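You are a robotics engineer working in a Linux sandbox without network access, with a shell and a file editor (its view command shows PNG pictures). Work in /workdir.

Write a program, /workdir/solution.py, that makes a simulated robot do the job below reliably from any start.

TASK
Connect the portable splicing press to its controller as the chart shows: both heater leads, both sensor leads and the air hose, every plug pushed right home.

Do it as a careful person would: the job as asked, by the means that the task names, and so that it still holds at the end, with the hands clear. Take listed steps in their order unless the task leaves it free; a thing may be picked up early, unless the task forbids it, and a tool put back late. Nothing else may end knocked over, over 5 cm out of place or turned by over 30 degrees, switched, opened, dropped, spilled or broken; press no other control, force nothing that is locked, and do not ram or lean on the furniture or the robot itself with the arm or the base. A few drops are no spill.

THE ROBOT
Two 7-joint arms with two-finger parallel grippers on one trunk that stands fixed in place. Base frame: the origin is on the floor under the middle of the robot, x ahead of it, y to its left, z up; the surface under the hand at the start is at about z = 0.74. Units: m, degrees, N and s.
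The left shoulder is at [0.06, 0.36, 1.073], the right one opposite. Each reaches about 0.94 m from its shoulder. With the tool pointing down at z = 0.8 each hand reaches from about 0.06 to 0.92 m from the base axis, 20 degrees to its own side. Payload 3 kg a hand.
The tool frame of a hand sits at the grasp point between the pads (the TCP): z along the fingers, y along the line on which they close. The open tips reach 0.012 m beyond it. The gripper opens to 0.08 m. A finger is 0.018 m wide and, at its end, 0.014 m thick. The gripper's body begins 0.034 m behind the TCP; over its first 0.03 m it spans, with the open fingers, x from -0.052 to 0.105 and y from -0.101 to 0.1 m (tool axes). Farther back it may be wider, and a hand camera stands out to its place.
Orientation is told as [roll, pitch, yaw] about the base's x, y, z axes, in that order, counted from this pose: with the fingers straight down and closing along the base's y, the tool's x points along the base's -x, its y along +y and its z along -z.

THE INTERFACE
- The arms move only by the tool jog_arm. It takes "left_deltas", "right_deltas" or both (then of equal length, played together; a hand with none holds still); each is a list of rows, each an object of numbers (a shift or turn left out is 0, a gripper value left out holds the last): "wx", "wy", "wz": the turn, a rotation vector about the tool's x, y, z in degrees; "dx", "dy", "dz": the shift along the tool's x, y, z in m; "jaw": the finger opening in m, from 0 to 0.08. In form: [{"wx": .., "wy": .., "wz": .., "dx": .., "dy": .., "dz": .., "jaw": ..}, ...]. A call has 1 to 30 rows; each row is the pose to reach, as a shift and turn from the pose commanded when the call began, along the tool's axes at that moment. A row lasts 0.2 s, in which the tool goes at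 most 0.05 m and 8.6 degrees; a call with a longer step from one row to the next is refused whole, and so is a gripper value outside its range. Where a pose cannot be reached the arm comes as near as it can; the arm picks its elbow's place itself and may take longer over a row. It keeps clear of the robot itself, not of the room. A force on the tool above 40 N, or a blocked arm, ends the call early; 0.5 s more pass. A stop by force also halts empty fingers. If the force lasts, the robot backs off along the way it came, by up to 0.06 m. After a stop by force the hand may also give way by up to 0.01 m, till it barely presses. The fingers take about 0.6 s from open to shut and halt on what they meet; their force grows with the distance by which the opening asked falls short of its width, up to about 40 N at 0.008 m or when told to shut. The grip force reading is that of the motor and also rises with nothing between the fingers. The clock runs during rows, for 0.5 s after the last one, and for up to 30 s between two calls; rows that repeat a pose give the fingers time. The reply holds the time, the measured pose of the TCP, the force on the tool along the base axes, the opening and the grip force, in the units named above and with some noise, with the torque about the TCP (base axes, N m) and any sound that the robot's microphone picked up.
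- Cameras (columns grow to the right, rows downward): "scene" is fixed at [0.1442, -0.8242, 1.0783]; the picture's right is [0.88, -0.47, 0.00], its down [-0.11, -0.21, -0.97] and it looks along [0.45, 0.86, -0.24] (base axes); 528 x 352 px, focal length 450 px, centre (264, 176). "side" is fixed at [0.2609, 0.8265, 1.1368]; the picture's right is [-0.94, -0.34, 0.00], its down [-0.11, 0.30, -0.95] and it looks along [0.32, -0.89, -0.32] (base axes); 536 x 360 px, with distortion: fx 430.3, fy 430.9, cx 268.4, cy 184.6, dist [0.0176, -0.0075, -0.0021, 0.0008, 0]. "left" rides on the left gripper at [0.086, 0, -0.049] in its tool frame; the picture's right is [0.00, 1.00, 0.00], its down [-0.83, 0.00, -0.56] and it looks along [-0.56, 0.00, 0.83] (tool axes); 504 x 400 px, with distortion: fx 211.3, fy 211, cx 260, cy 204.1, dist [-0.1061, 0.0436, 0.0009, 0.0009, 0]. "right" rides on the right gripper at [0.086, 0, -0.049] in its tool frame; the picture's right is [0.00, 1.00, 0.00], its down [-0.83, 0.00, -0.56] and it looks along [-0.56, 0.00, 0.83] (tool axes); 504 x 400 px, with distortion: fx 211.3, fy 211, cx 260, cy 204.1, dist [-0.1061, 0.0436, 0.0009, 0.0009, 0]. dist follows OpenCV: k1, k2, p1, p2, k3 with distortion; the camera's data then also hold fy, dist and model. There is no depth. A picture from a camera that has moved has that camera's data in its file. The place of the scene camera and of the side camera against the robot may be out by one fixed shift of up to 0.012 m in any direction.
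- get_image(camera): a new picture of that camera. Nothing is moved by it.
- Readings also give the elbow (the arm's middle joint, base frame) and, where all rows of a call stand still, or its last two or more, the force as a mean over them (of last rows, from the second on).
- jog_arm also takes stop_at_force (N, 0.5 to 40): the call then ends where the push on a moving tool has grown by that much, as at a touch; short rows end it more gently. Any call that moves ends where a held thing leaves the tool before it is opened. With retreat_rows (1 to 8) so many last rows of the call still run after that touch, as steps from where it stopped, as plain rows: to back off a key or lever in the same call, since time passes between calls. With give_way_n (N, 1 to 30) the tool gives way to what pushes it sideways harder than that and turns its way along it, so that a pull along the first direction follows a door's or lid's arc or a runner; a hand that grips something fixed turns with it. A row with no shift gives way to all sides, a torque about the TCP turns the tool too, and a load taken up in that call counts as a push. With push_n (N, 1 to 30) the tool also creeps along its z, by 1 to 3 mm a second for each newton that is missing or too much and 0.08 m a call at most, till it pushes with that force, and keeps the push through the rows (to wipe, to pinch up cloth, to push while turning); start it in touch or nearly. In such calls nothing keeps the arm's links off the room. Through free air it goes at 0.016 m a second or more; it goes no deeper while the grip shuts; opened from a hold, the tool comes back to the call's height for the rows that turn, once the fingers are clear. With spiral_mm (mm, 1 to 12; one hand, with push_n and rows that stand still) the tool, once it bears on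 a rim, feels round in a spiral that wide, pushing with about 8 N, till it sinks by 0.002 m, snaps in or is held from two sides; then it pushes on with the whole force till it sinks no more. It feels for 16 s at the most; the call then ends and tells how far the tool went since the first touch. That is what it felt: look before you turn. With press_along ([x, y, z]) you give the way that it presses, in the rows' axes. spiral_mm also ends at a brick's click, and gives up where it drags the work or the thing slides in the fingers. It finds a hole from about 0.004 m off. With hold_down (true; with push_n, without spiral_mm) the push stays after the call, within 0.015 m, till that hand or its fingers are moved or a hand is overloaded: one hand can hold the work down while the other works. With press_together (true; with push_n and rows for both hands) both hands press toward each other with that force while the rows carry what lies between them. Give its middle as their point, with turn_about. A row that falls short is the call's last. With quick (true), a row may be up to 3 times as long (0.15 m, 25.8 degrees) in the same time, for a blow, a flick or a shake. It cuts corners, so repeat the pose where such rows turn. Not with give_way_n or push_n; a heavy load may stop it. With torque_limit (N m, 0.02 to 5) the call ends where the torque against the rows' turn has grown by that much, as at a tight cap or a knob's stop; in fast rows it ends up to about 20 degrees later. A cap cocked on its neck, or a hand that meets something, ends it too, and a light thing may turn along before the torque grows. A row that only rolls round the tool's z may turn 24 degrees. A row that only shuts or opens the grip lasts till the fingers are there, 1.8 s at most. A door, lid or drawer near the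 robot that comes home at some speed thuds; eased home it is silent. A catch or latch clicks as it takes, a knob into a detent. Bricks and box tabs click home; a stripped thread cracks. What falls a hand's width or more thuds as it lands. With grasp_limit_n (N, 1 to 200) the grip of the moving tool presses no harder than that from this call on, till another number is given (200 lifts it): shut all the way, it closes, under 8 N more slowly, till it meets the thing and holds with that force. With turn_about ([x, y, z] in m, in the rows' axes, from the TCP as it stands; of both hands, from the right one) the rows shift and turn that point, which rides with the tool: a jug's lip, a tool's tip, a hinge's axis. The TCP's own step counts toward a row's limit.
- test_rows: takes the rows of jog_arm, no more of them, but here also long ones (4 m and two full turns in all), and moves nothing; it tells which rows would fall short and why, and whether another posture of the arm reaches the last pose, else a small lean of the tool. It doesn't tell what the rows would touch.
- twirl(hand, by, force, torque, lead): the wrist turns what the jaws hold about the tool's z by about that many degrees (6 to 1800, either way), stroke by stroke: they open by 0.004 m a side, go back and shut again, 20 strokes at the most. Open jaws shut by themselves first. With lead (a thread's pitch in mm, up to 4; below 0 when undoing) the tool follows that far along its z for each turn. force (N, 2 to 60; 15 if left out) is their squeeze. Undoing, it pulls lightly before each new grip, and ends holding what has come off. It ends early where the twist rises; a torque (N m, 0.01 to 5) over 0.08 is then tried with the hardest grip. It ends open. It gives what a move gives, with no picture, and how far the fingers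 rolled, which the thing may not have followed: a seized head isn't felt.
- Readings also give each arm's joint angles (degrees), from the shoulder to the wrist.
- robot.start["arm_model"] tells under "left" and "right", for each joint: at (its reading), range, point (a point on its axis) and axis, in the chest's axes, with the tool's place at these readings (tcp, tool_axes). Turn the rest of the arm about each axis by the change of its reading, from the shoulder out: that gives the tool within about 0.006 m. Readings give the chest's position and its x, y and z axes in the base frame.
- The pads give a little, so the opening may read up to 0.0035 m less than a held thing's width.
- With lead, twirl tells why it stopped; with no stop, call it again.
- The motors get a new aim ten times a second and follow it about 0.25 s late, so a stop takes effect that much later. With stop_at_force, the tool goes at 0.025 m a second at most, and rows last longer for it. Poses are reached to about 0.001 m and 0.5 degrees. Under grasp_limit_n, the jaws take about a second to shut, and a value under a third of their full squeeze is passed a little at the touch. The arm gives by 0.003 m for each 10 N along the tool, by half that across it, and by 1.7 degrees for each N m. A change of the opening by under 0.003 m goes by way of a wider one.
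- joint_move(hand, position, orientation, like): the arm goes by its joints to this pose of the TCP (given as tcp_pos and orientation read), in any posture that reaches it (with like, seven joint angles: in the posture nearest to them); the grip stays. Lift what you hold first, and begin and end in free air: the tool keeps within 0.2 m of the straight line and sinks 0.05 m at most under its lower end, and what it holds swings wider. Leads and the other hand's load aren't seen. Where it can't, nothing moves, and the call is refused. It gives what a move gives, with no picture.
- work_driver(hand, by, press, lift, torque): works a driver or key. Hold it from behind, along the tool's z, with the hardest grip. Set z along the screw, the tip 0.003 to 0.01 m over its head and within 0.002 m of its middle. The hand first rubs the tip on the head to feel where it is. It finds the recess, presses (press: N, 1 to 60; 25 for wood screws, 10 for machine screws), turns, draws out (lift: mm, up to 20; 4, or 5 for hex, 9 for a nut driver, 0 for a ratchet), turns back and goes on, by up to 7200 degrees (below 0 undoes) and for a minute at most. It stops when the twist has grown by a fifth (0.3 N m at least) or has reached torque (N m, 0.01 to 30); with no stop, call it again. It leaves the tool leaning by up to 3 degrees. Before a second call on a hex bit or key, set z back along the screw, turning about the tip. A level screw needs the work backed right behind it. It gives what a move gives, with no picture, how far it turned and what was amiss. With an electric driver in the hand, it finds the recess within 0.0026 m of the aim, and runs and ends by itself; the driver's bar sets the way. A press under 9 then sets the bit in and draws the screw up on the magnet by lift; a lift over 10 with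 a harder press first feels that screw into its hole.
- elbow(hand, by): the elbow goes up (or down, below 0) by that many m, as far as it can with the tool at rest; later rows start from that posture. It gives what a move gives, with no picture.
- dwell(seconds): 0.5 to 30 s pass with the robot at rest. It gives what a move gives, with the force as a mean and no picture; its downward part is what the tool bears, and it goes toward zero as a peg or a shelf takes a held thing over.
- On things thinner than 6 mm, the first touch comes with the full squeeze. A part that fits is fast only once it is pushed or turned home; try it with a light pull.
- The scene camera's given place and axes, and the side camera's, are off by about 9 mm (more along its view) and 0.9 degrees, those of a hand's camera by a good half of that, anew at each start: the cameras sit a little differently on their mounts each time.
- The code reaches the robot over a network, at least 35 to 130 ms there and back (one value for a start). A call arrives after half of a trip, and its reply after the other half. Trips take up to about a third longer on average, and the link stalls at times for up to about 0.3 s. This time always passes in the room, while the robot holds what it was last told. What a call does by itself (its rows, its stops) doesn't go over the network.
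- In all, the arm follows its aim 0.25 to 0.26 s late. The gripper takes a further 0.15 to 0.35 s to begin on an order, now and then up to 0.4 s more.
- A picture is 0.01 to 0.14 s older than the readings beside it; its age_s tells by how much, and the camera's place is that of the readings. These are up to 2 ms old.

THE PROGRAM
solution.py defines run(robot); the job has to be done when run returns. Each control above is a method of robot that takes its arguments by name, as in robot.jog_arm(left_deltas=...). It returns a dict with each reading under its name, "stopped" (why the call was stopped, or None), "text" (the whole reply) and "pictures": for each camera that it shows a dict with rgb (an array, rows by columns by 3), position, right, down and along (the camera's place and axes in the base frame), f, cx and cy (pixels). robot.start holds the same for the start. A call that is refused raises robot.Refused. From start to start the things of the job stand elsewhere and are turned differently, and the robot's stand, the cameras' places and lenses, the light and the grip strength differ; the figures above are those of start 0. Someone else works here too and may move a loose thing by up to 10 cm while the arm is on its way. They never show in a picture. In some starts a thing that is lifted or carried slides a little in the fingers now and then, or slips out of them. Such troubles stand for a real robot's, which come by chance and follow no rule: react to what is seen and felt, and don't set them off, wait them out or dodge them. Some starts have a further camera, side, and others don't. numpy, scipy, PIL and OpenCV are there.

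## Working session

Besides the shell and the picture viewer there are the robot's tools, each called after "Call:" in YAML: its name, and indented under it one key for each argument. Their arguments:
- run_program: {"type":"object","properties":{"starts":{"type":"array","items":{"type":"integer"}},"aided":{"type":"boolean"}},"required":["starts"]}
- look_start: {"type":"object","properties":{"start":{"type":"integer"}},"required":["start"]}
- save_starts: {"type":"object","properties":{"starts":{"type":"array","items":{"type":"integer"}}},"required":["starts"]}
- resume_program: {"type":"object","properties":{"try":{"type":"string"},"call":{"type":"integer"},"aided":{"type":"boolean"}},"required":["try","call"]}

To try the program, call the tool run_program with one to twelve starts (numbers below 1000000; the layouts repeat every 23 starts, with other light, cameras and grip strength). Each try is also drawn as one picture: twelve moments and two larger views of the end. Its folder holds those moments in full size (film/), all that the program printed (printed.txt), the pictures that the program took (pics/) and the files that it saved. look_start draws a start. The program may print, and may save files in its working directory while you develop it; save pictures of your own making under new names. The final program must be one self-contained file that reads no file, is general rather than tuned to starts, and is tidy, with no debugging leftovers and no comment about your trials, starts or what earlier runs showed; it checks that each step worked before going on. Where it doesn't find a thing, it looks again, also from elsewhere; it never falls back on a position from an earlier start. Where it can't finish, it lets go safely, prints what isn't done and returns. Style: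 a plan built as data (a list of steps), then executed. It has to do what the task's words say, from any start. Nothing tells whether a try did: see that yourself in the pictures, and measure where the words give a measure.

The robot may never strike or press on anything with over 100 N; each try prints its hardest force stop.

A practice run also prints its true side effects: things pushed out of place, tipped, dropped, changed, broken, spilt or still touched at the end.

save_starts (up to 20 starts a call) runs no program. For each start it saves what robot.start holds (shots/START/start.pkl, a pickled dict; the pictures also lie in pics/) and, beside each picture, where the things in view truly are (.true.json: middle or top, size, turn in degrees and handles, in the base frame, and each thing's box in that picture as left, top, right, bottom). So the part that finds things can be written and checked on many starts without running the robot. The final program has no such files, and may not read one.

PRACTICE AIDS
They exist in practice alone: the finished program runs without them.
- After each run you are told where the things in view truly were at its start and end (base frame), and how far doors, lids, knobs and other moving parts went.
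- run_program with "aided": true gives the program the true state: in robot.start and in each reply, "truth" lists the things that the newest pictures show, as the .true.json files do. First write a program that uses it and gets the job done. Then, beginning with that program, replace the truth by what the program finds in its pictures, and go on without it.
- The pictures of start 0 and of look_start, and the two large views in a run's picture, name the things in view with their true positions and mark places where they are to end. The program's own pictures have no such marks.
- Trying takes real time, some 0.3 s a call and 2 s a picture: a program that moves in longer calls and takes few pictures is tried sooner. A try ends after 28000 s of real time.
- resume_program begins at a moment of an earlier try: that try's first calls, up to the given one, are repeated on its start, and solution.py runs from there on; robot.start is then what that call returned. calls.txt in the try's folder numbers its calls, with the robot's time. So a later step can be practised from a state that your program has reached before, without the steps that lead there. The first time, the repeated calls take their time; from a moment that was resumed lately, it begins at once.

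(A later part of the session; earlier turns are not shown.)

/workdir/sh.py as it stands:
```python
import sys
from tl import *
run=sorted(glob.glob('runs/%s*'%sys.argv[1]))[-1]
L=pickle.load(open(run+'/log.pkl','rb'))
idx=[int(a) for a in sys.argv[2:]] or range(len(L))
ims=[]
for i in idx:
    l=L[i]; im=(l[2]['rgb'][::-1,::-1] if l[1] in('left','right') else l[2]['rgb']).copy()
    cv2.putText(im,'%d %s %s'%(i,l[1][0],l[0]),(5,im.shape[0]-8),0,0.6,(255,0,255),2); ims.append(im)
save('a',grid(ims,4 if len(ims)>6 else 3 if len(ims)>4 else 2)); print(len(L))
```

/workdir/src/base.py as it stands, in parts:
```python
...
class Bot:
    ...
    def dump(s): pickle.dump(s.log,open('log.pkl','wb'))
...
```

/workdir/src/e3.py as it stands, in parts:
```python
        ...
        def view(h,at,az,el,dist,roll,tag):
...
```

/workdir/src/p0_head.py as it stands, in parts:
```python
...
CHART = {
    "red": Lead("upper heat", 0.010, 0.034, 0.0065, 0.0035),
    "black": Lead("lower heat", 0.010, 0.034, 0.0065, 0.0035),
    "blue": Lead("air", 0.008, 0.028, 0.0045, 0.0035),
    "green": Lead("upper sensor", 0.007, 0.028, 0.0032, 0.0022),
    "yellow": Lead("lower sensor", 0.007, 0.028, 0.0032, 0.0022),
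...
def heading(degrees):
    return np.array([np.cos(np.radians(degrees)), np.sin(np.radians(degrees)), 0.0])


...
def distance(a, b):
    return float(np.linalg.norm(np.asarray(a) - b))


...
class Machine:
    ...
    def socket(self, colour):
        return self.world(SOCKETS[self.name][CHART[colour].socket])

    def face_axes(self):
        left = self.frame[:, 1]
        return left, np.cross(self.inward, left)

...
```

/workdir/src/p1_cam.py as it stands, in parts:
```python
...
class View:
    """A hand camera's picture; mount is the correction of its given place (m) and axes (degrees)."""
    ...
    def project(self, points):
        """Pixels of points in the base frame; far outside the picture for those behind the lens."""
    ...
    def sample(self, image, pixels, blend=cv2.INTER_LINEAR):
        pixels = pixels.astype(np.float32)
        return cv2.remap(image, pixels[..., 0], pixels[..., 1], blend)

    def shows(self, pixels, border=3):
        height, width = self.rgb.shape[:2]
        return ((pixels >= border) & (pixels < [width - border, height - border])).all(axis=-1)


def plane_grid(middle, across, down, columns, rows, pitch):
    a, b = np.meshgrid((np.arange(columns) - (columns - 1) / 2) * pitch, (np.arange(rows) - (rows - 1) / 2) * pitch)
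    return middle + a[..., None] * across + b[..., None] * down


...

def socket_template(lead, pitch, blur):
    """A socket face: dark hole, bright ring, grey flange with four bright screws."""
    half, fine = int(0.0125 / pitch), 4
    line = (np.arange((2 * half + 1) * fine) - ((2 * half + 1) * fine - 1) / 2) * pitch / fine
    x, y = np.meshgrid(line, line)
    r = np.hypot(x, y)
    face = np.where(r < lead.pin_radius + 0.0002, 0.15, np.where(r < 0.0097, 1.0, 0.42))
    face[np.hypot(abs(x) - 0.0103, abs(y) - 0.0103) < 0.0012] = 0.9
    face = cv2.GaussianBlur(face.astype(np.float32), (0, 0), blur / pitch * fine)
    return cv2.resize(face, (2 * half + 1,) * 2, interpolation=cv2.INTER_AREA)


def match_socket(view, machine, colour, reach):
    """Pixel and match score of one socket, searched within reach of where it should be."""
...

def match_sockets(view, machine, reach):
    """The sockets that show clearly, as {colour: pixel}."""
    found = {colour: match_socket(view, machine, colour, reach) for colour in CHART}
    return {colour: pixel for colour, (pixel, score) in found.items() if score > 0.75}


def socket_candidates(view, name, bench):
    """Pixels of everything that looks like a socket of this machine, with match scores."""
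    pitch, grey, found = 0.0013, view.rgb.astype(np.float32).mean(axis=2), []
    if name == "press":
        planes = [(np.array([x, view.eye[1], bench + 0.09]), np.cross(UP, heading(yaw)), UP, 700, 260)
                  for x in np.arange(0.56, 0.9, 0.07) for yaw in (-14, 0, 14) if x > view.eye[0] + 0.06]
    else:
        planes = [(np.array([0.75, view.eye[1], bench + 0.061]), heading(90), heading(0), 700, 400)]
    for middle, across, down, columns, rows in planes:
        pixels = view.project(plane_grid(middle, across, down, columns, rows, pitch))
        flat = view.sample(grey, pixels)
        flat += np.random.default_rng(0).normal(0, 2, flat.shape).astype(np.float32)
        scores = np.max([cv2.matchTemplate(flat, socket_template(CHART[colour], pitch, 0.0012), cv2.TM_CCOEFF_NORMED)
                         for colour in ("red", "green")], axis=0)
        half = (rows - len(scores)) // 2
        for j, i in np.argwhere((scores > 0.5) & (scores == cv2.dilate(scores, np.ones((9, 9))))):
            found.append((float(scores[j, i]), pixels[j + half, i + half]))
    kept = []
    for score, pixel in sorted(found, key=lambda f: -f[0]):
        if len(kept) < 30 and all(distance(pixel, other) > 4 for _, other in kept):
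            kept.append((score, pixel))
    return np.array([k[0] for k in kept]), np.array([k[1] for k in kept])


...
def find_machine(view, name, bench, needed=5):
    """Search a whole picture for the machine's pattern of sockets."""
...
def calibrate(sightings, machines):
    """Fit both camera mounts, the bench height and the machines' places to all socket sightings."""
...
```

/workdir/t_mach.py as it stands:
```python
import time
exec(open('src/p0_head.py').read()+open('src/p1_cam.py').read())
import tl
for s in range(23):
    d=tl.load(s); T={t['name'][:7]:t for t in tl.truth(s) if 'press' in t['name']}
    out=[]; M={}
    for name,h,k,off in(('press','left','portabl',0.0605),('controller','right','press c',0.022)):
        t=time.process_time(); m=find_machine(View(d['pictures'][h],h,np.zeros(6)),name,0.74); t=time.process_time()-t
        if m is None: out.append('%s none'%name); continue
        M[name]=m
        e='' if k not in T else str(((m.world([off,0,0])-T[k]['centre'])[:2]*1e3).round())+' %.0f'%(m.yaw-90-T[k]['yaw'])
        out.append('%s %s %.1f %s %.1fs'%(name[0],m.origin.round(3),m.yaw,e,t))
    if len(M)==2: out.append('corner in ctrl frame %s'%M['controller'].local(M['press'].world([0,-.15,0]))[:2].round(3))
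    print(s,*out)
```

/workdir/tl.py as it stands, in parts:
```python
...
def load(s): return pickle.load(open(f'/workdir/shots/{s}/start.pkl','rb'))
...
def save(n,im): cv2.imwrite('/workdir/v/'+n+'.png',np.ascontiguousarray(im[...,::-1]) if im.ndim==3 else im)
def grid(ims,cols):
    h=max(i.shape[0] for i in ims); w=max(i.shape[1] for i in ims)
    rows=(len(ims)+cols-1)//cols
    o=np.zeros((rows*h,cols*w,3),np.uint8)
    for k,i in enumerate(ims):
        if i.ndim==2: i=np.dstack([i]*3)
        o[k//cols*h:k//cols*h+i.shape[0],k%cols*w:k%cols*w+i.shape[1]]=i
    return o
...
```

Call:
run_program:
  starts: [26,28,30,32,36,38,39,41,43]
  aided: true

```text
start 26: the program ran to its end; ended at 72 s after 46 calls; force stops 0; side effects: none; picture: runs/010_start26/film.png
truly, at the start (base frame, m): red heater lead middle [0.609, 0.083, 0.744]; red heater plug middle [0.653, 0.376, 0.75], turned -9.0 degrees; red heater plug middle [0.564, -0.21, 0.75], turned 171.0 degrees; black heater lead middle [0.539, 0.078, 0.744]; black heater plug middle [0.578, 0.372, 0.75], turned -8.0 degrees; black heater plug middle [0.502, -0.216, 0.75], turned 173.0 degrees; blue air hose middle [0.755, -0.105, 0.744]; blue air plug middle [0.69, 0.182, 0.748], turned -167.0 degrees; blue air plug middle [0.82, -0.391, 0.748], turned -167.0 degrees; green sensor lead middle [0.466, 0.024, 0.743]; green sensor plug middle [0.495, 0.316, 0.747], turned -6.0 degrees; green sensor plug middle [0.436, -0.268, 0.747], turned 174.0 degrees; yellow sensor lead middle [0.505, -0.113, 0.745]; yellow sensor plug middle [0.659, 0.112, 0.747], turned 124.0 degrees; yellow sensor plug middle [0.437, -0.393, 0.747], turned -12.0 degrees; portable splicing press middle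 [0.788, 0.172, 0.824], turned -92.0 degrees
truly, at the end (base frame, m): red heater lead middle [0.609, 0.083, 0.744]; red heater plug middle [0.653, 0.376, 0.75], turned -9.0 degrees; red heater plug middle [0.564, -0.21, 0.75], turned 171.0 degrees; black heater lead middle [0.539, 0.078, 0.744]; black heater plug middle [0.578, 0.372, 0.75], turned -8.0 degrees; black heater plug middle [0.502, -0.216, 0.75], turned 173.0 degrees; blue air hose middle [0.755, -0.105, 0.744]; blue air plug middle [0.69, 0.182, 0.748], turned -167.0 degrees; blue air plug middle [0.82, -0.391, 0.748], turned -167.0 degrees; green sensor lead middle [0.466, 0.024, 0.743]; green sensor plug middle [0.495, 0.316, 0.747], turned -6.0 degrees; green sensor plug middle [0.436, -0.268, 0.747], turned 174.0 degrees; yellow sensor lead middle [0.505, -0.113, 0.745]; yellow sensor plug middle [0.659, 0.112, 0.747], turned 124.0 degrees; yellow sensor plug middle [0.437, -0.393, 0.747], turned -12.0 degrees
None
5 5 5 5 None
5 5 5 5 3 0.74 0.03

start 28: the program ran to its end; ended at 69 s after 46 calls; force stops 0; side effects: none; picture: runs/010_start28/film.png
truly, at the start (base frame, m): red heater lead middle [0.584, 0.138, 0.744]; red heater plug middle [0.584, 0.435, 0.75], turned 0.0 degrees; red heater plug middle [0.583, -0.158, 0.75], turned 180.0 degrees; black heater lead middle [0.504, 0.142, 0.744]; black heater plug middle [0.504, 0.439, 0.75], turned 0.0 degrees; black heater plug middle [0.503, -0.154, 0.75], turned 180.0 degrees; blue air hose middle [0.628, -0.025, 0.744]; blue air plug middle [0.611, 0.268, 0.748], turned -177.0 degrees; blue air plug middle [0.644, -0.318, 0.748], turned -177.0 degrees; green sensor lead middle [0.465, -0.016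, 0.743]; green sensor plug middle [0.443, 0.276, 0.747], turned 4.0 degrees; green sensor plug middle [0.487, -0.309, 0.747], turned -176.0 degrees; yellow sensor lead middle [0.529, 0.06, 0.743]; yellow sensor plug middle [0.518, 0.353, 0.747], turned 2.0 degrees; yellow sensor plug middle [0.54, -0.234, 0.747], turned -178.0 degrees; press controller middle [0.764, -0.076, 0.806], turned -104.0 degrees
truly, at the end (base frame, m): red heater lead middle [0.584, 0.138, 0.744]; red heater plug middle [0.584, 0.435, 0.75], turned 0.0 degrees; red heater plug middle [0.583, -0.158, 0.75], turned 180.0 degrees; black heater lead middle [0.504, 0.142, 0.744]; black heater plug middle [0.504, 0.439, 0.75], turned 0.0 degrees; black heater plug middle [0.503, -0.154, 0.75], turned 180.0 degrees; blue air hose middle [0.628, -0.025, 0.744]; blue air plug middle [0.611, 0.268, 0.748], turned -177.0 degrees; blue air plug middle [0.644, -0.318, 0.748], turned -177.0 degrees; green sensor lead middle [0.465, -0.016, 0.743]; green sensor plug middle [0.443, 0.276, 0.747], turned 4.0 degrees; green sensor plug middle [0.487, -0.309, 0.747], turned -176.0 degrees; yellow sensor lead middle [0.529, 0.06, 0.743]; yellow sensor plug middle [0.518, 0.353, 0.747], turned 2.0 degrees; yellow sensor plug middle [0.54, -0.234, 0.747], turned -178.0 degrees
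None
5 5 5 5 None
5 5 5 5 5 0.74 0.03

start 30: the program crashed; ended at 42 s after 31 calls; force stops 0; side effects: none; picture: runs/010_start30/film.png
truly, at the start (base frame, m): red heater lead middle [0.7, -0.077, 0.745]; red heater plug middle [0.682, 0.216, 0.75], turned -6.0 degrees; red heater plug middle [0.73, -0.369, 0.75], turned -179.0 degrees; black heater lead middle [0.604, -0.063, 0.744]; black heater plug middle [0.606, 0.234, 0.75], turned -1.0 degrees; black heater plug middle [0.6, -0.359, 0.75], turned 179.0 degrees; blue air hose middle [0.714, 0.003, 0.744]; blue air plug middle [0.728, 0.297, 0.748], turned 179.0 degrees; blue air plug middle [0.692, -0.289, 0.748], turned 179.0 degrees; green sensor lead middle [0.569, -0.14, 0.743]; green sensor plug middle [0.568, 0.153, 0.747], turned 0.0 degrees; green sensor plug middle [0.57, -0.434, 0.747], turned -180.0 degrees; yellow sensor lead middle [0.642, -0.03, 0.743]; yellow sensor plug middle [0.642, 0.263, 0.747], turned 0.0 degrees; yellow sensor plug middle [0.642, -0.324, 0.747], turned 180.0 degrees; portable splicing press middle [0.853, 0.172, 0.824], turned -76.0 degrees
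truly, at the end (base frame, m): red heater lead middle [0.7, -0.077, 0.745]; red heater plug middle [0.682, 0.216, 0.75], turned -6.0 degrees; red heater plug middle [0.73, -0.369, 0.75], turned -179.0 degrees; black heater lead middle [0.604, -0.063, 0.744]; black heater plug middle [0.606, 0.234, 0.75], turned -1.0 degrees; black heater plug middle [0.6, -0.359, 0.75], turned 179.0 degrees; blue air hose middle [0.714, 0.003, 0.744]; blue air plug middle [0.728, 0.297, 0.748], turned 179.0 degrees; blue air plug middle [0.692, -0.289, 0.748], turned 179.0 degrees; green sensor lead middle [0.569, -0.14, 0.743]; green sensor plug middle [0.568, 0.153, 0.747], turned 0.0 degrees; green sensor plug middle [0.57, -0.434, 0.747], turned -180.0 degrees; yellow sensor lead middle [0.642, -0.03, 0.743]; yellow sensor plug middle [0.642, 0.263, 0.747], turned 0.0 degrees; yellow sensor plug middle [0.642, -0.324, 0.747], turned 180.0 degrees
(0.5, 0.18, 1.02)
5 5 5 5 (0.42, 0.15, 1.0)
Traceback (most recent call last):
  File "solution.py", line 481, in run
    mid=np.mean([m.socket(c) for c in CHART],axis=0)
                 ^^^^^^^^
AttributeError: 'NoneType' object has no attribute 'socket'

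start 32: the program ran to its end; ended at 69 s after 46 calls; force stops 0; side effects: none; picture: runs/010_start32/film.png
truly, at the start (base frame, m): red heater lead middle [0.671, 0.007, 0.744]; red heater plug middle [0.651, 0.303, 0.75], turned 4.0 degrees; red heater plug middle [0.691, -0.289, 0.75], turned -176.0 degrees; black heater lead middle [0.588, 0.019, 0.744]; black heater plug middle [0.56, 0.314, 0.75], turned 6.0 degrees; black heater plug middle [0.615, -0.276, 0.75], turned -175.0 degrees; blue air hose middle [0.742, -0.001, 0.744]; blue air plug middle [0.725, 0.292, 0.748], turned -177.0 degrees; blue air plug middle [0.759, -0.294, 0.748], turned -177.0 degrees; green sensor lead middle [0.558, -0.148, 0.743]; green sensor plug middle [0.541, 0.144, 0.747], turned 9.0 degrees; green sensor plug middle [0.556, -0.442, 0.747], turned 179.0 degrees; yellow sensor lead middle [0.649, -0.077, 0.743]; yellow sensor plug middle [0.62, 0.215, 0.747], turned 6.0 degrees; yellow sensor plug middle [0.676, -0.369, 0.747], turned -175.0 degrees; portable splicing press middle [0.819, 0.102, 0.824], turned -91.0 degrees
truly, at the end (base frame, m): red heater lead middle [0.671, 0.007, 0.744]; red heater plug middle [0.651, 0.303, 0.75], turned 4.0 degrees; red heater plug middle [0.691, -0.289, 0.75], turned -176.0 degrees; black heater lead middle [0.588, 0.019, 0.744]; black heater plug middle [0.56, 0.314, 0.75], turned 6.0 degrees; black heater plug middle [0.615, -0.276, 0.75], turned -175.0 degrees; blue air hose middle [0.742, -0.001, 0.744]; blue air plug middle [0.725, 0.292, 0.748], turned -177.0 degrees; blue air plug middle [0.759, -0.294, 0.748], turned -177.0 degrees; green sensor lead middle [0.558, -0.148, 0.743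]; green sensor plug middle [0.541, 0.144, 0.747], turned 9.0 degrees; green sensor plug middle [0.556, -0.442, 0.747], turned 179.0 degrees; yellow sensor lead middle [0.649, -0.077, 0.743]; yellow sensor plug middle [0.62, 0.215, 0.747], turned 6.0 degrees; yellow sensor plug middle [0.676, -0.369, 0.747], turned -175.0 degrees
None
5 5 5 5 None
5 5 5 5 9 0.7406 0.05

start 36: the program ran to its end; ended at 72 s after 46 calls; force stops 0; side effects: none; picture: runs/010_start36/film.png
truly, at the start (base frame, m): red heater lead middle [0.731, 0.153, 0.746]; red heater plug middle [0.774, 0.447, 0.75], turned -9.0 degrees; red heater plug middle [0.674, -0.138, 0.75], turned 167.0 degrees; black heater lead middle [0.637, 0.106, 0.744]; black heater plug middle [0.659, 0.401, 0.75], turned -4.0 degrees; black heater plug middle [0.615, -0.19, 0.75], turned 176.0 degrees; blue air hose middle [0.724, 0.072, 0.744]; blue air plug middle [0.724, 0.361, 0.748], turned 163.0 degrees; blue air plug middle [0.732, -0.218, 0.748], turned -7.0 degrees; green sensor lead middle [0.555, 0.118, 0.743]; green sensor plug middle [0.571, 0.411, 0.747], turned -3.0 degrees; green sensor plug middle [0.538, -0.175, 0.747], turned 177.0 degrees; yellow sensor lead middle [0.598, -0.012, 0.743]; yellow sensor plug middle [0.621, 0.281, 0.747], turned -4.0 degrees; yellow sensor plug middle [0.575, -0.304, 0.747], turned 176.0 degrees; portable splicing press middle [0.83, 0.198, 0.824], turned -87.0 degrees
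truly, at the end (base frame, m): red heater lead middle [0.731, 0.153, 0.746]; red heater plug middle [0.774, 0.447, 0.75], turned -9.0 degrees; red heater plug middle [0.674, -0.138, 0.75], turned 167.0 degrees; black heater lead middle [0.637, 0.106, 0.744]; black heater plug middle [0.659, 0.401, 0.75], turned -4.0 degrees; black heater plug middle [0.615, -0.19, 0.75], turned 176.0 degrees; blue air hose middle [0.724, 0.072, 0.744]; blue air plug middle [0.724, 0.361, 0.748], turned 163.0 degrees; blue air plug middle [0.732, -0.218, 0.748], turned -7.0 degrees; green sensor lead middle [0.555, 0.118, 0.743]; green sensor plug middle [0.571, 0.411, 0.747], turned -3.0 degrees; green sensor plug middle [0.538, -0.175, 0.747], turned 177.0 degrees; yellow sensor lead middle [0.598, -0.012, 0.743]; yellow sensor plug middle [0.621, 0.281, 0.747], turned -4.0 degrees; yellow sensor plug middle [0.575, -0.304, 0.747], turned 176.0 degrees
None
5 5 5 5 None
5 5 5 5 13 0.7402 0.07

start 38: the program ran to its end; ended at 65 s after 46 calls; force stops 0; side effects: none; picture: runs/010_start38/film.png
truly, at the start (base frame, m): red heater lead middle [0.583, 0.105, 0.744]; red heater plug middle [0.592, 0.402, 0.75], turned -2.0 degrees; red heater plug middle [0.574, -0.191, 0.75], turned 178.0 degrees; black heater lead middle [0.505, 0.117, 0.745]; black heater plug middle [0.515, 0.413, 0.75], turned 179.0 degrees; black heater plug middle [0.512, -0.18, 0.75], turned 3.0 degrees; blue air hose middle [0.676, -0.037, 0.744]; blue air plug middle [0.614, 0.25, 0.748], turned -168.0 degrees; blue air plug middle [0.736, -0.324, 0.75], turned 75.0 degrees; green sensor lead middle [0.532, -0.069, 0.743]; green sensor plug middle [0.519, 0.222,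 0.747], turned -6.0 degrees; green sensor plug middle [0.548, -0.36, 0.747], turned -177.0 degrees; yellow sensor lead middle [0.54, 0.024, 0.744]; yellow sensor plug middle [0.539, 0.316, 0.747], turned -178.0 degrees; yellow sensor plug middle [0.53, -0.267, 0.747], turned -3.0 degrees; press controller middle [0.748, -0.136, 0.806], turned -94.0 degrees
truly, at the end (base frame, m): red heater lead middle [0.583, 0.105, 0.744]; red heater plug middle [0.592, 0.402, 0.75], turned -2.0 degrees; red heater plug middle [0.574, -0.191, 0.75], turned 178.0 degrees; black heater lead middle [0.505, 0.117, 0.745]; black heater plug middle [0.515, 0.413, 0.75], turned 179.0 degrees; black heater plug middle [0.512, -0.18, 0.75], turned 3.0 degrees; blue air hose middle [0.676, -0.037, 0.744]; blue air plug middle [0.614, 0.25, 0.748], turned -168.0 degrees; blue air plug middle [0.736, -0.324, 0.75], turned 75.0 degrees; green sensor lead middle [0.532, -0.069, 0.743]; green sensor plug middle [0.519, 0.222, 0.747], turned -6.0 degrees; green sensor plug middle [0.548, -0.36, 0.747], turned -177.0 degrees; yellow sensor lead middle [0.54, 0.024, 0.744]; yellow sensor plug middle [0.539, 0.316, 0.747], turned -178.0 degrees; yellow sensor plug middle [0.53, -0.267, 0.747], turned -3.0 degrees
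None
5 5 5 5 None
5 5 5 5 15 0.7403 0.05

start 39: the program ran to its end; ended at 73 s after 46 calls; force stops 0; side effects: none; picture: runs/010_start39/film.png
truly, at the start (base frame, m): red heater lead middle [0.617, 0.055, 0.747]; red heater plug middle [0.627, 0.351, 0.75], turned -2.0 degrees; red heater plug middle [0.569, -0.235, 0.75], turned 162.0 degrees; black heater lead middle [0.595, -0.074, 0.745]; black heater plug middle [0.547, 0.219, 0.75], turned -171.0 degrees; black heater plug middle [0.64, -0.367, 0.75], turned 6.0 degrees; blue air hose middle [0.73, -0.123, 0.744]; blue air plug middle [0.669, 0.164, 0.748], turned -168.0 degrees; blue air plug middle [0.791, -0.41, 0.748], turned -168.0 degrees; green sensor lead middle [0.481, 0.039, 0.743]; green sensor plug middle [0.48, 0.332, 0.747], turned 0.0 degrees; green sensor plug middle [0.482, -0.255, 0.747], turned -180.0 degrees; yellow sensor lead middle [0.589, -0.074, 0.743]; yellow sensor plug middle [0.584, 0.219, 0.747], turned 1.0 degrees; yellow sensor plug middle [0.593, -0.368, 0.747], turned -179.0 degrees; portable splicing press middle [0.818, 0.196, 0.824], turned -78.0 degrees
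truly, at the end (base frame, m): red heater lead middle [0.617, 0.055, 0.747]; red heater plug middle [0.627, 0.351, 0.75], turned -2.0 degrees; red heater plug middle [0.569, -0.235, 0.75], turned 162.0 degrees; black heater lead middle [0.595, -0.074, 0.745]; black heater plug middle [0.547, 0.219, 0.75], turned -171.0 degrees; black heater plug middle [0.64, -0.367, 0.75], turned 6.0 degrees; blue air hose middle [0.73, -0.123, 0.744]; blue air plug middle [0.669, 0.164, 0.748], turned -168.0 degrees; blue air plug middle [0.791, -0.41, 0.748], turned -168.0 degrees; green sensor lead middle [0.481, 0.039, 0.743]; green sensor plug middle [0.48, 0.332, 0.747], turned 0.0 degrees; green sensor plug middle [0.482, -0.255, 0.747], turned -180.0 degrees; yellow sensor lead middle [0.589, -0.074, 0.743]; yellow sensor plug middle [0.584, 0.219, 0.747], turned 1.0 degrees; yellow sensor plug middle [0.593, -0.368, 0.747], turned -179.0 degrees
None
5 5 5 5 None
5 5 5 5 16 0.74 0.04

start 41: the program ran to its end; ended at 67 s after 46 calls; force stops 0; side effects: none; picture: runs/010_start41/film.png
truly, at the start (base frame, m): red heater lead middle [0.569, 0.049, 0.749]; red heater plug middle [0.629, 0.34, 0.75], turned -17.0 degrees; red heater plug middle [0.515, -0.244, 0.75], turned 170.0 degrees; black heater lead middle [0.496, 0.022, 0.744]; black heater plug middle [0.525, 0.317, 0.75], turned -6.0 degrees; black heater plug middle [0.467, -0.274, 0.75], turned 174.0 degrees; blue air hose middle [0.57, -0.108, 0.746]; blue air plug middle [0.57, 0.183, 0.748], turned 173.0 degrees; blue air plug middle [0.578, -0.399, 0.748], turned -6.0 degrees; green sensor lead middle [0.426, -0.155, 0.743]; green sensor plug middle [0.424, 0.138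, 0.747], turned 0.0 degrees; green sensor plug middle [0.428, -0.449, 0.747], turned -180.0 degrees; yellow sensor lead middle [0.564, -0.127, 0.743]; yellow sensor plug middle [0.666, 0.14, 0.747], turned -29.0 degrees; yellow sensor plug middle [0.52, -0.413, 0.747], turned 169.0 degrees; portable splicing press middle [0.739, 0.127, 0.824], turned -92.0 degrees
truly, at the end (base frame, m): red heater lead middle [0.569, 0.049, 0.749]; red heater plug middle [0.629, 0.34, 0.75], turned -17.0 degrees; red heater plug middle [0.515, -0.244, 0.75], turned 170.0 degrees; black heater lead middle [0.496, 0.022, 0.744]; black heater plug middle [0.525, 0.317, 0.75], turned -6.0 degrees; black heater plug middle [0.467, -0.274, 0.75], turned 174.0 degrees; blue air hose middle [0.57, -0.108, 0.746]; blue air plug middle [0.57, 0.183, 0.748], turned 173.0 degrees; blue air plug middle [0.578, -0.399, 0.748], turned -6.0 degrees; green sensor lead middle [0.426, -0.155, 0.743]; green sensor plug middle [0.424, 0.138, 0.747], turned 0.0 degrees; green sensor plug middle [0.428, -0.449, 0.747], turned -180.0 degrees; yellow sensor lead middle [0.564, -0.127, 0.743]; yellow sensor plug middle [0.666, 0.14, 0.747], turned -29.0 degrees; yellow sensor plug middle [0.52, -0.413, 0.747], turned 169.0 degrees
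None
5 5 5 5 None
5 5 5 5 18 0.7402 0.05

start 43: the program ran to its end; ended at 73 s after 46 calls; force stops 0; side effects: none; picture: runs/010_start43/film.png
truly, at the start (base frame, m): red heater lead middle [0.575, 0.107, 0.744]; red heater plug middle [0.57, 0.404, 0.75], turned 1.0 degrees; red heater plug middle [0.58, -0.189, 0.75], turned -179.0 degrees; black heater lead middle [0.495, 0.127, 0.744]; black heater plug middle [0.49, 0.423, 0.75], turned 1.0 degrees; black heater plug middle [0.499, -0.17, 0.75], turned -179.0 degrees; blue air hose middle [0.62, 0.011, 0.745]; blue air plug middle [0.629, 0.303, 0.748], turned 179.0 degrees; blue air plug middle [0.64, -0.282, 0.748], turned 3.0 degrees; green sensor lead middle [0.427, -0.026, 0.743]; green sensor plug middle [0.425, 0.268, 0.747], turned 0.0 degrees; green sensor plug middle [0.428, -0.319, 0.747], turned -180.0 degrees; yellow sensor lead middle [0.634, -0.081, 0.743]; yellow sensor plug middle [0.686, 0.207, 0.747], turned -10.0 degrees; yellow sensor plug middle [0.587, -0.368, 0.747], turned -179.0 degrees; press controller middle [0.742, -0.157, 0.806], turned -93.0 degrees
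truly, at the end (base frame, m): red heater lead middle [0.575, 0.107, 0.744]; red heater plug middle [0.57, 0.404, 0.75], turned 1.0 degrees; red heater plug middle [0.58, -0.189, 0.75], turned -179.0 degrees; black heater lead middle [0.495, 0.127, 0.744]; black heater plug middle [0.49, 0.423, 0.75], turned 1.0 degrees; black heater plug middle [0.499, -0.17, 0.75], turned -179.0 degrees; blue air hose middle [0.62, 0.011, 0.745]; blue air plug middle [0.629, 0.303, 0.748], turned 179.0 degrees; blue air plug middle [0.64, -0.282, 0.748], turned 3.0 degrees; green sensor lead middle [0.427, -0.026, 0.743]; green sensor plug middle [0.425, 0.268, 0.747], turned 0.0 degrees; green sensor plug middle [0.428, -0.319, 0.747], turned -180.0 degrees; yellow sensor lead middle [0.634, -0.081, 0.743]; yellow sensor plug middle [0.686, 0.207, 0.747], turned -10.0 degrees; yellow sensor plug middle [0.587, -0.368, 0.747], turned -179.0 degrees
None
5 5 5 5 None
5 5 5 5 20 0.7399 0.08
```

```bash
cd /workdir; ls -la --time-style=full-iso runs/010_start*/log.pkl | cut -c30-; python sh.py 010_start30 0 10 11 12 13
```

```text
7694 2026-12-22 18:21:08.180598220 +0000 runs/010_start26/log.pkl
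7552 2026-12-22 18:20:31.964599847 +0000 runs/010_start28/log.pkl
8049 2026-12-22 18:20:41.128599435 +0000 runs/010_start30/log.pkl
7881 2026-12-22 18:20:19.676600399 +0000 runs/010_start32/log.pkl
7912 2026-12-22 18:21:51.040596296 +0000 runs/010_start36/log.pkl
7562 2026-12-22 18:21:03.100598448 +0000 runs/010_start38/log.pkl
7571 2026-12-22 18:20:19.924600387 +0000 runs/010_start39/log.pkl
7682 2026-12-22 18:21:16.072597866 +0000 runs/010_start41/log.pkl
7710 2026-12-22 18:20:36.128599660 +0000 runs/010_start43/log.pkl
14
```

View /workdir/v/a.png

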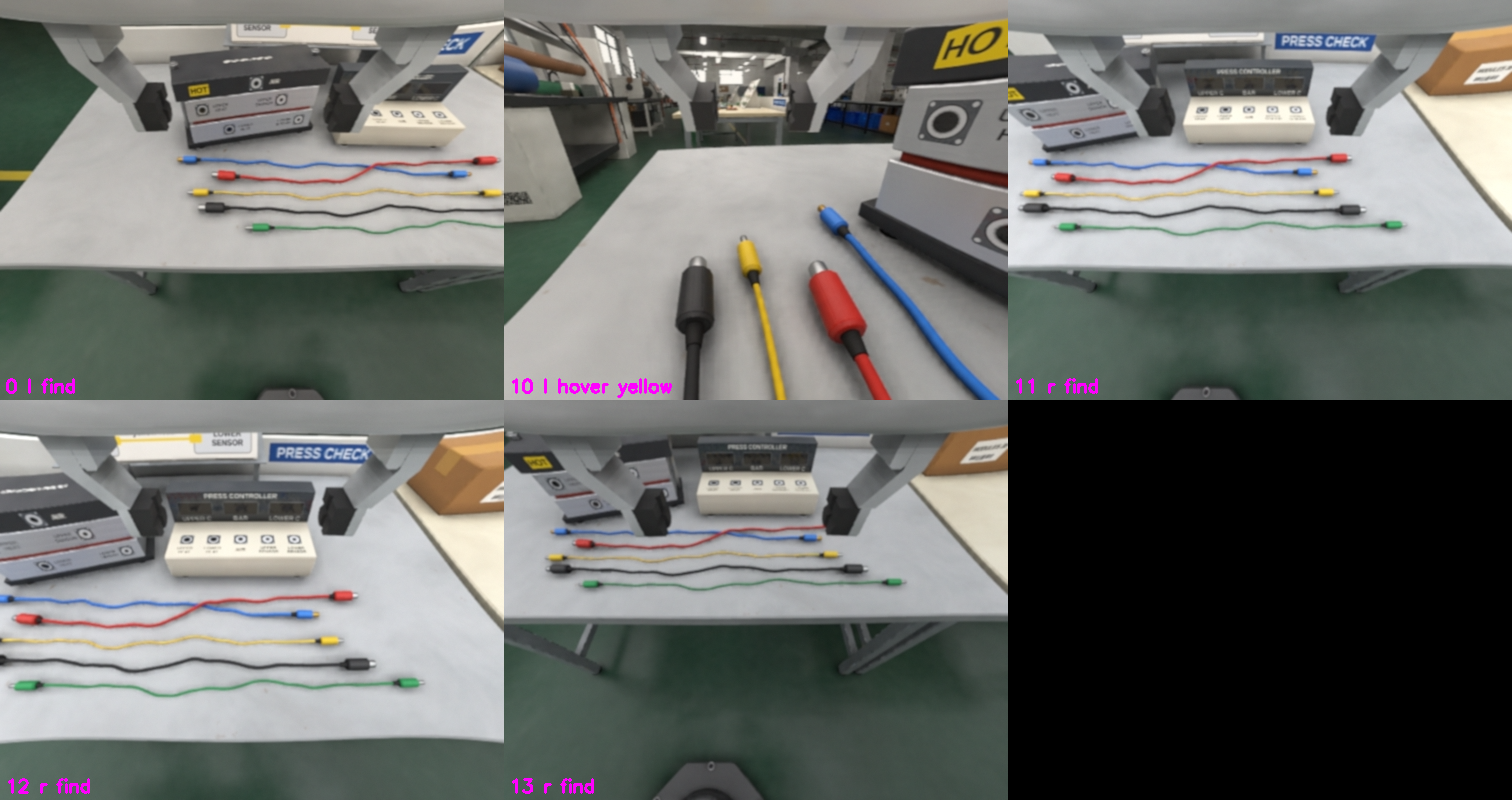

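```bash
cd /workdir; cat > dev.py <<'E'
import glob,pickle,time,os
for _f in('p0_head.py','p1_cam.py','p2_plug.py','p3_arm.py','p4_plan.py'):
    if os.path.exists('/workdir/src/'+_f): exec(compile(open('/workdir/src/'+_f).read(),_f,'exec'))
import tl
np.set_printoptions(precision=4,suppress=True,linewidth=200)
ALL=pickle.load(open('/workdir/truth_all.pkl','rb'))
def log(n): return pickle.load(open(sorted(glob.glob('/workdir/runs/%s*'%n))[-1]+'/log.pkl','rb'))
E
cat > a.py <<'E'
from dev import *
L=log('010_start30'); m0=Machine('controller',*ALL[7][0]['controller']); print(m0)
ims=[]
for i in(11,12,13):
    v=View(L[i][2],'right',np.zeros(6)); sc,px=socket_candidates(v,'controller',0.74)
    S=v.project(np.array([m0.socket(c) for c in CHART])); print([(round(float(np.linalg.norm(px-s,axis=1).min()),1),round(float(sc[np.linalg.norm(px-s,axis=1).argmin()]),2)) for s in S],len(sc),sc.min())
    print([round(match_socket(v,m0,c,0.016)[1],2) for c in CHART])
    ims.append(v.sample(v.rgb,v.project(plane_grid(m0.socket('blue'),*m0.face_axes(),900,150,0.0003)),cv2.INTER_CUBIC))
tl.save('a',tl.grid(ims,1))
E
python a.py
```

```text
Machine(name='controller', origin=array([ 0.8274, -0.181 ,  0.74  ]), yaw=np.float64(-0.6116460237311063))
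[(18.0, 0.64), (2.4, 0.54), (2.6, 0.56), (2.9, 0.56), (3.2, 0.65)] 9 0.5122975707054138
[0.59, 0.66, 0.58, 0.64, 0.71]
[(2.6, 0.63), (2.6, 0.61), (2.6, 0.64), (2.8, 0.77), (3.4, 0.8)] 19 0.5005893707275391
[0.71, 0.69, 0.81, 0.84, 0.82]
[(41.0, 0.56), (21.3, 0.56), (13.3, 0.54), (26.5, 0.54), (46.8, 0.54)] 3 0.5093424320220947
[0.5, 0.56, 0.32, 0.48, 0.0]
```

View /workdir/v/a.png

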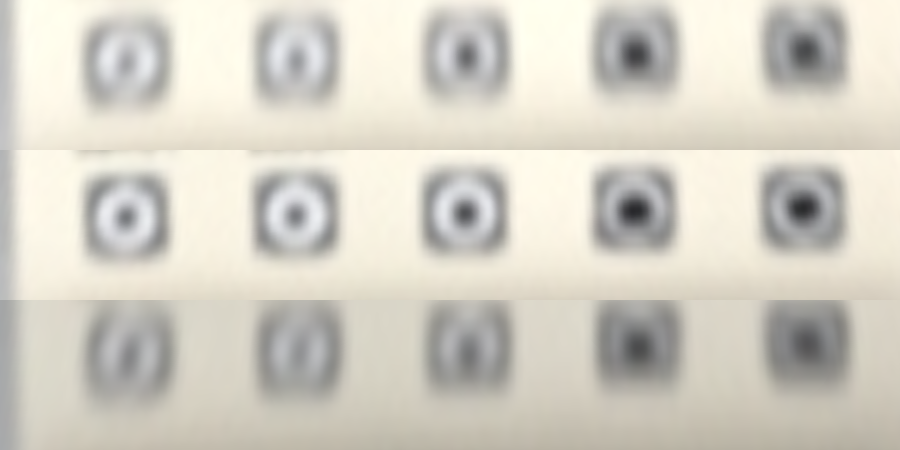

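```bash
cd /workdir; python - <<'E'
s=open('src/p1_cam.py').read()
a=s.index('def socket_template'); b=s.index('def match_sockets')
s=s[:a]+'''def socket_template(name, colour, pitch, blur):
    """A socket on its panel: dark hole, bright ring, grey flange with four bright screws. The blur is a
    covariance in the panel's plane."""
    half, fine = int(0.014 / pitch), 3
    line = np.arange(-(half + 6) * fine, (half + 6) * fine + 1) * pitch / fine
    x, y = np.meshgrid(line, line)
    r = np.hypot(x, y)
    face = np.where(r < CHART[colour].pin_radius + 0.0002, 0.1, np.where(r < 0.0097, 1.0, 0.42))
    face[np.hypot(abs(x) - 0.0103, abs(y) - 0.0103) < 0.0012] = 0.9
    face[np.maximum(abs(x), abs(y)) > 0.013] = 1.05 if name == "controller" else 0.3 if colour == "blue" else 0.8
    u, v = np.meshgrid(*[2 * np.pi * np.fft.fftfreq(len(line), pitch / fine)] * 2)
    spread = blur + np.eye(2) * pitch ** 2 / 12
    soft = np.fft.ifft2(np.fft.fft2(face) * np.exp(-(spread[0, 0] * u * u + 2 * spread[0, 1] * u * v + spread[1, 1] * v * v) / 2))
    return soft.real[6 * fine:-6 * fine:fine, 6 * fine:-6 * fine:fine].astype(np.float32)


def match_socket(view, machine, colour, reach):
    """Pixel and match score of one socket, searched within reach of where it should be."""
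    pitch, middle = 0.0007, machine.socket(colour)
    if not view.shows(view.project(middle), 8):
        return None, 0.0
    across, down = machine.face_axes()
    scale = (view.project(middle + 0.001 * np.array([across, down])) - view.project(middle)) / 0.001
    template = socket_template(machine.name, colour, pitch, 0.8 ** 2 * np.linalg.inv(scale @ scale.T + np.eye(2)))
    size = len(template) + 2 * int(reach / pitch)
    grid = plane_grid(middle, across, down, size, size, pitch)
    patch = view.sample(view.rgb, view.project(grid), cv2.INTER_CUBIC).astype(np.float32).mean(axis=2)
    scores = cv2.matchTemplate(patch, template, cv2.TM_CCOEFF_NORMED)
    j, i = np.unravel_index(scores.argmax(), scores.shape)
    if min(i, j) == 0 or max(i, j) == len(scores) - 1:
        return None, 0.0

    def summit(before, top, after):
        return 0.5 * (before - after) / min(before - 2 * top + after, -1e-9) - (len(scores) - 1) / 2

    shift = (i + summit(*scores[j, i - 1:i + 2])) * across + (j + summit(*scores[j - 1:j + 2, i])) * down
    return view.project(middle + pitch * shift), float(scores[j, i])


'''+s[b:]
s=s.replace('''        scores = np.max([cv2.matchTemplate(flat, socket_template(CHART[colour], pitch, 0.0012), cv2.TM_CCOEFF_NORMED)
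                         for colour in ("red", "green")], axis=0)
''','''        scores = np.max([cv2.matchTemplate(flat, template, cv2.TM_CCOEFF_NORMED) for template in templates], axis=0)
''').replace('''    for middle, across, down, columns, rows in planes:
''','''    templates = [socket_template(name, colour, pitch, np.diag([0.0012, 0.0018]) ** 2) for colour in ("red", "blue", "green")]
    for middle, across, down, columns, rows in planes:
''')
open('src/p1_cam.py','w').write(s)
E
cat > t_cal.py <<'E'
from dev import *
out={}
for run in sorted(glob.glob('runs/009*')+glob.glob('runs/010*')):
    s=int(run.split('start')[1]); L=pickle.load(open(run+'/log.pkl','rb')); M={}; S=[]; sc=[]; nf=''
    for tag,h,pic,r in L:
        if tag not in('cal','find'): continue
        v=View(pic,h,np.zeros(6)); name='press' if h=='left' else 'controller'
        if tag=='find': nf+='+' if find_machine(v,name,.74) else '-'; continue
        if name not in M: M[name]=find_machine(v,name,0.74)
        S.append((v,name,match_sockets(v,M[name],0.016))); sc.append(min(match_socket(v,M[name],c,.016)[1] for c in CHART))
    mounts,M,res=calibrate(S,M); out[s]=(mounts,{k:(m.origin,m.yaw) for k,m in M.items()},run)
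    zs=[calibrate([x for x in S if x[1]==n],{n:M[n]})[1][n].origin[2] for n in M]
    print(s,nf,np.round(sc,2),'z %.4f'%M['press'].origin[2],np.round(zs,4),'res %.3f'%res,[ (M[n].origin-ALL[s%23][0][n][0])[:2].round(4) for n in M])
pickle.dump(out,open('cals.pkl','wb'))
E
python t_cal.py; python t_mach.py | grep -c none
```

```text
23  [0.96 0.95 0.94 0.95 0.96 0.93 0.92 0.93] z 0.7398 [0.7394 0.7403] res 0.084 [array([-0.0001, -0.0005]), array([-0.0096, -0.0011])]
24  [0.94 0.94 0.94 0.94 0.96 0.94 0.95 0.92] z 0.7398 [0.7398 0.7398] res 0.041 [array([ 0.0003, -0.0005]), array([-0.0002, -0.0002])]
25  [0.9  0.94 0.94 0.93 0.94 0.94 0.93 0.91] z 0.7407 [0.7404 0.7413] res 0.076 [array([ 0.0038, -0.0021]), array([-0.0003, -0.0008])]
26  [0.85 0.91 0.92 0.89 0.9  0.93 0.94 0.9 ] z 0.7400 [0.7401 0.74  ] res 0.032 [array([0.0002, 0.0003]), array([-0.0047, -0.0024])]
28  [0.95 0.82 0.92 0.93 0.91 0.9  0.93 0.89] z 0.7400 [0.7399 0.7403] res 0.030 [array([0.0007, 0.001 ]), array([-0.0064,  0.0056])]
30 ++++ [0.96 0.96 0.95 0.94] z 0.7398 [0.7398] res 0.058 [array([-0.0005,  0.0006])]
32  [0.93 0.95 0.92 0.94 0.95 0.94 0.94 0.94] z 0.7405 [0.7404 0.7408] res 0.050 [array([0.0003, 0.0003]), array([-0.002 , -0.0029])]
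36  [0.94 0.95 0.94 0.94 0.95 0.93 0.92 0.93] z 0.7402 [0.7398 0.7408] res 0.068 [array([ 0.0003, -0.0001]), array([0.0085, 0.    ])]
38  [0.93 0.94 0.93 0.93 0.97 0.96 0.94 0.95] z 0.7403 [0.74  0.741] res 0.051 [array([ 0.0013, -0.0001]), array([0.0081, 0.0026])]
39  [0.9  0.93 0.91 0.88 0.97 0.95 0.96 0.95] z 0.7400 [0.7398 0.7403] res 0.039 [array([ 0.0004, -0.0007]), array([ 0.0014, -0.0006])]
41  [0.97 0.89 0.94 0.95 0.91 0.88 0.89 0.87] z 0.7402 [0.7399 0.7408] res 0.050 [array([0.0001, 0.0008]), array([-0.0054,  0.0005])]
43  [0.93 0.94 0.93 0.93 0.95 0.95 0.93 0.91] z 0.7399 [0.7395 0.7403] res 0.077 [array([ 0.0004, -0.0024]), array([ 0.001 , -0.0004])]
2
```

```bash
cd /workdir; sed -i 's/0\.0612/0.0618/g' src/p0_head.py; python t_cal.py | cut -c1-110; cat > a.py <<'E'
from dev import *
C=pickle.load(open('cals.pkl','rb')); D={c:[] for c in CHART}; B=[]
for s,(mounts,M,run) in C.items():
    for tag,h,pic,r in pickle.load(open(run+'/log.pkl','rb')):
        if not tag.startswith(('over','hover')): continue
        v=View(pic,h,mounts[h]); im=v.rgb.astype(np.float32)
        px=v.project(plane_grid(np.r_[M['press'][0][0]-0.17,v.eye[1],0.74],heading(90),heading(0),40,20,0.01)); ok=v.shows(px)&(px[...,1]<260)
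        w=np.median(v.sample(im,px)[ok],axis=0); B.append(w)
        for c,ps in ALL[s%23][1].items():
            for p,u in ps:
                q=v.project(p+np.outer([-.008,-.004,0,.004],u))
                if v.shows(q).all() and q[:,1].max()<260 and distance(p,v.eye)<0.45: D[c]+=list(v.sample(im,q[None])[0]/w)
print('bench',np.percentile(B,[0,50,100],axis=0))
for c,x in D.items():
    x=np.array(x); hsv=cv2.cvtColor(x[None].astype(np.float32),cv2.COLOR_RGB2HSV)[0]; hsv[:,0]=(hsv[:,0]+30)%360-30
    print(c,len(x),'rgb',np.median(x,0),'\n',np.percentile(hsv,[1,5,50,95,99],axis=0).T)
E
python a.py
```

```text
23  [0.96 0.95 0.94 0.95 0.96 0.93 0.92 0.93] z 0.7395 [0.7394 0.7397] res 0.057 [array([-0.0004, -0.0004]), a
24  [0.94 0.94 0.94 0.94 0.96 0.94 0.95 0.92] z 0.7396 [0.7398 0.7392] res 0.046 [array([ 0.    , -0.0005]), a
25  [0.9  0.94 0.94 0.93 0.94 0.94 0.93 0.91] z 0.7405 [0.7404 0.7407] res 0.059 [array([ 0.0036, -0.0021]), a
26  [0.85 0.91 0.92 0.89 0.9  0.93 0.94 0.9 ] z 0.7398 [0.7401 0.7394] res 0.051 [array([-0.0001,  0.0003]), a
28  [0.95 0.82 0.92 0.93 0.91 0.9  0.93 0.89] z 0.7398 [0.7399 0.7397] res 0.029 [array([0.0004, 0.0009]), arr
30 ++++ [0.96 0.96 0.95 0.94] z 0.7398 [0.7398] res 0.058 [array([-0.0005,  0.0006])]
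32  [0.93 0.95 0.92 0.94 0.95 0.94 0.94 0.94] z 0.7403 [0.7404 0.7402] res 0.042 [array([-0.    ,  0.0003]), a
36  [0.94 0.95 0.94 0.94 0.95 0.93 0.92 0.93] z 0.7400 [0.7398 0.7402] res 0.053 [array([ 0.    , -0.0001]), a
38  [0.93 0.94 0.93 0.93 0.97 0.96 0.94 0.95] z 0.7401 [0.74   0.7404] res 0.036 [array([ 0.001 , -0.0001]), a
39  [0.9  0.93 0.91 0.88 0.97 0.95 0.96 0.95] z 0.7398 [0.7398 0.7397] res 0.033 [array([ 0.0001, -0.0008]), a
41  [0.97 0.89 0.94 0.95 0.91 0.88 0.89 0.87] z 0.7400 [0.7399 0.7402] res 0.032 [array([-0.0001,  0.0008]), a
43  [0.93 0.94 0.93 0.93 0.95 0.95 0.93 0.91] z 0.7396 [0.7395 0.7397] res 0.054 [array([ 0.0001, -0.0024]), a
bench [[144.6406 145.0708 142.3936]
 [177.2285 178.1504 183.6138]
 [216.2969 215.1055 221.2271]]
red 344 rgb [1.0701 0.4038 0.3776] 
 [[1.2596 1.5257 2.1788 2.785  3.2927]
 [0.555  0.5855 0.6489 0.7158 0.7508]
 [0.493  0.6746 1.0701 1.1501 1.1929]]
black 328 rgb [0.4063 0.4044 0.4078] 
 [[-28.7439 -21.3514 215.6997 320.5283 326.9471]
 [  0.0023   0.0052   0.0177   0.0444   0.0715]
 [  0.1708   0.2083   0.4087   0.48     0.5402]]
blue 356 rgb [0.3999 0.7031 1.1507] 
 [[214.1574 214.5219 215.7553 217.4683 218.6631]
 [  0.6      0.6202   0.6532   0.6979   0.7082]
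 [  0.6803   0.9301   1.1507   1.2368   1.2892]]
green 288 rgb [0.3757 0.8463 0.5329] 
 [[137.3851 138.0718 139.9729 141.327  141.7996]
 [  0.46     0.4896   0.5501   0.595    0.6077]
 [  0.4961   0.6944   0.8463   0.8985   0.9257]]
yellow 328 rgb [1.2611 1.0697 0.3437] 
 [[45.9754 46.1727 47.3118 48.564  49.2444]
 [ 0.6652  0.6835  0.7278  0.7781  0.819 ]
 [ 0.8087  1.0416  1.2611  1.3536  1.3832]]
```

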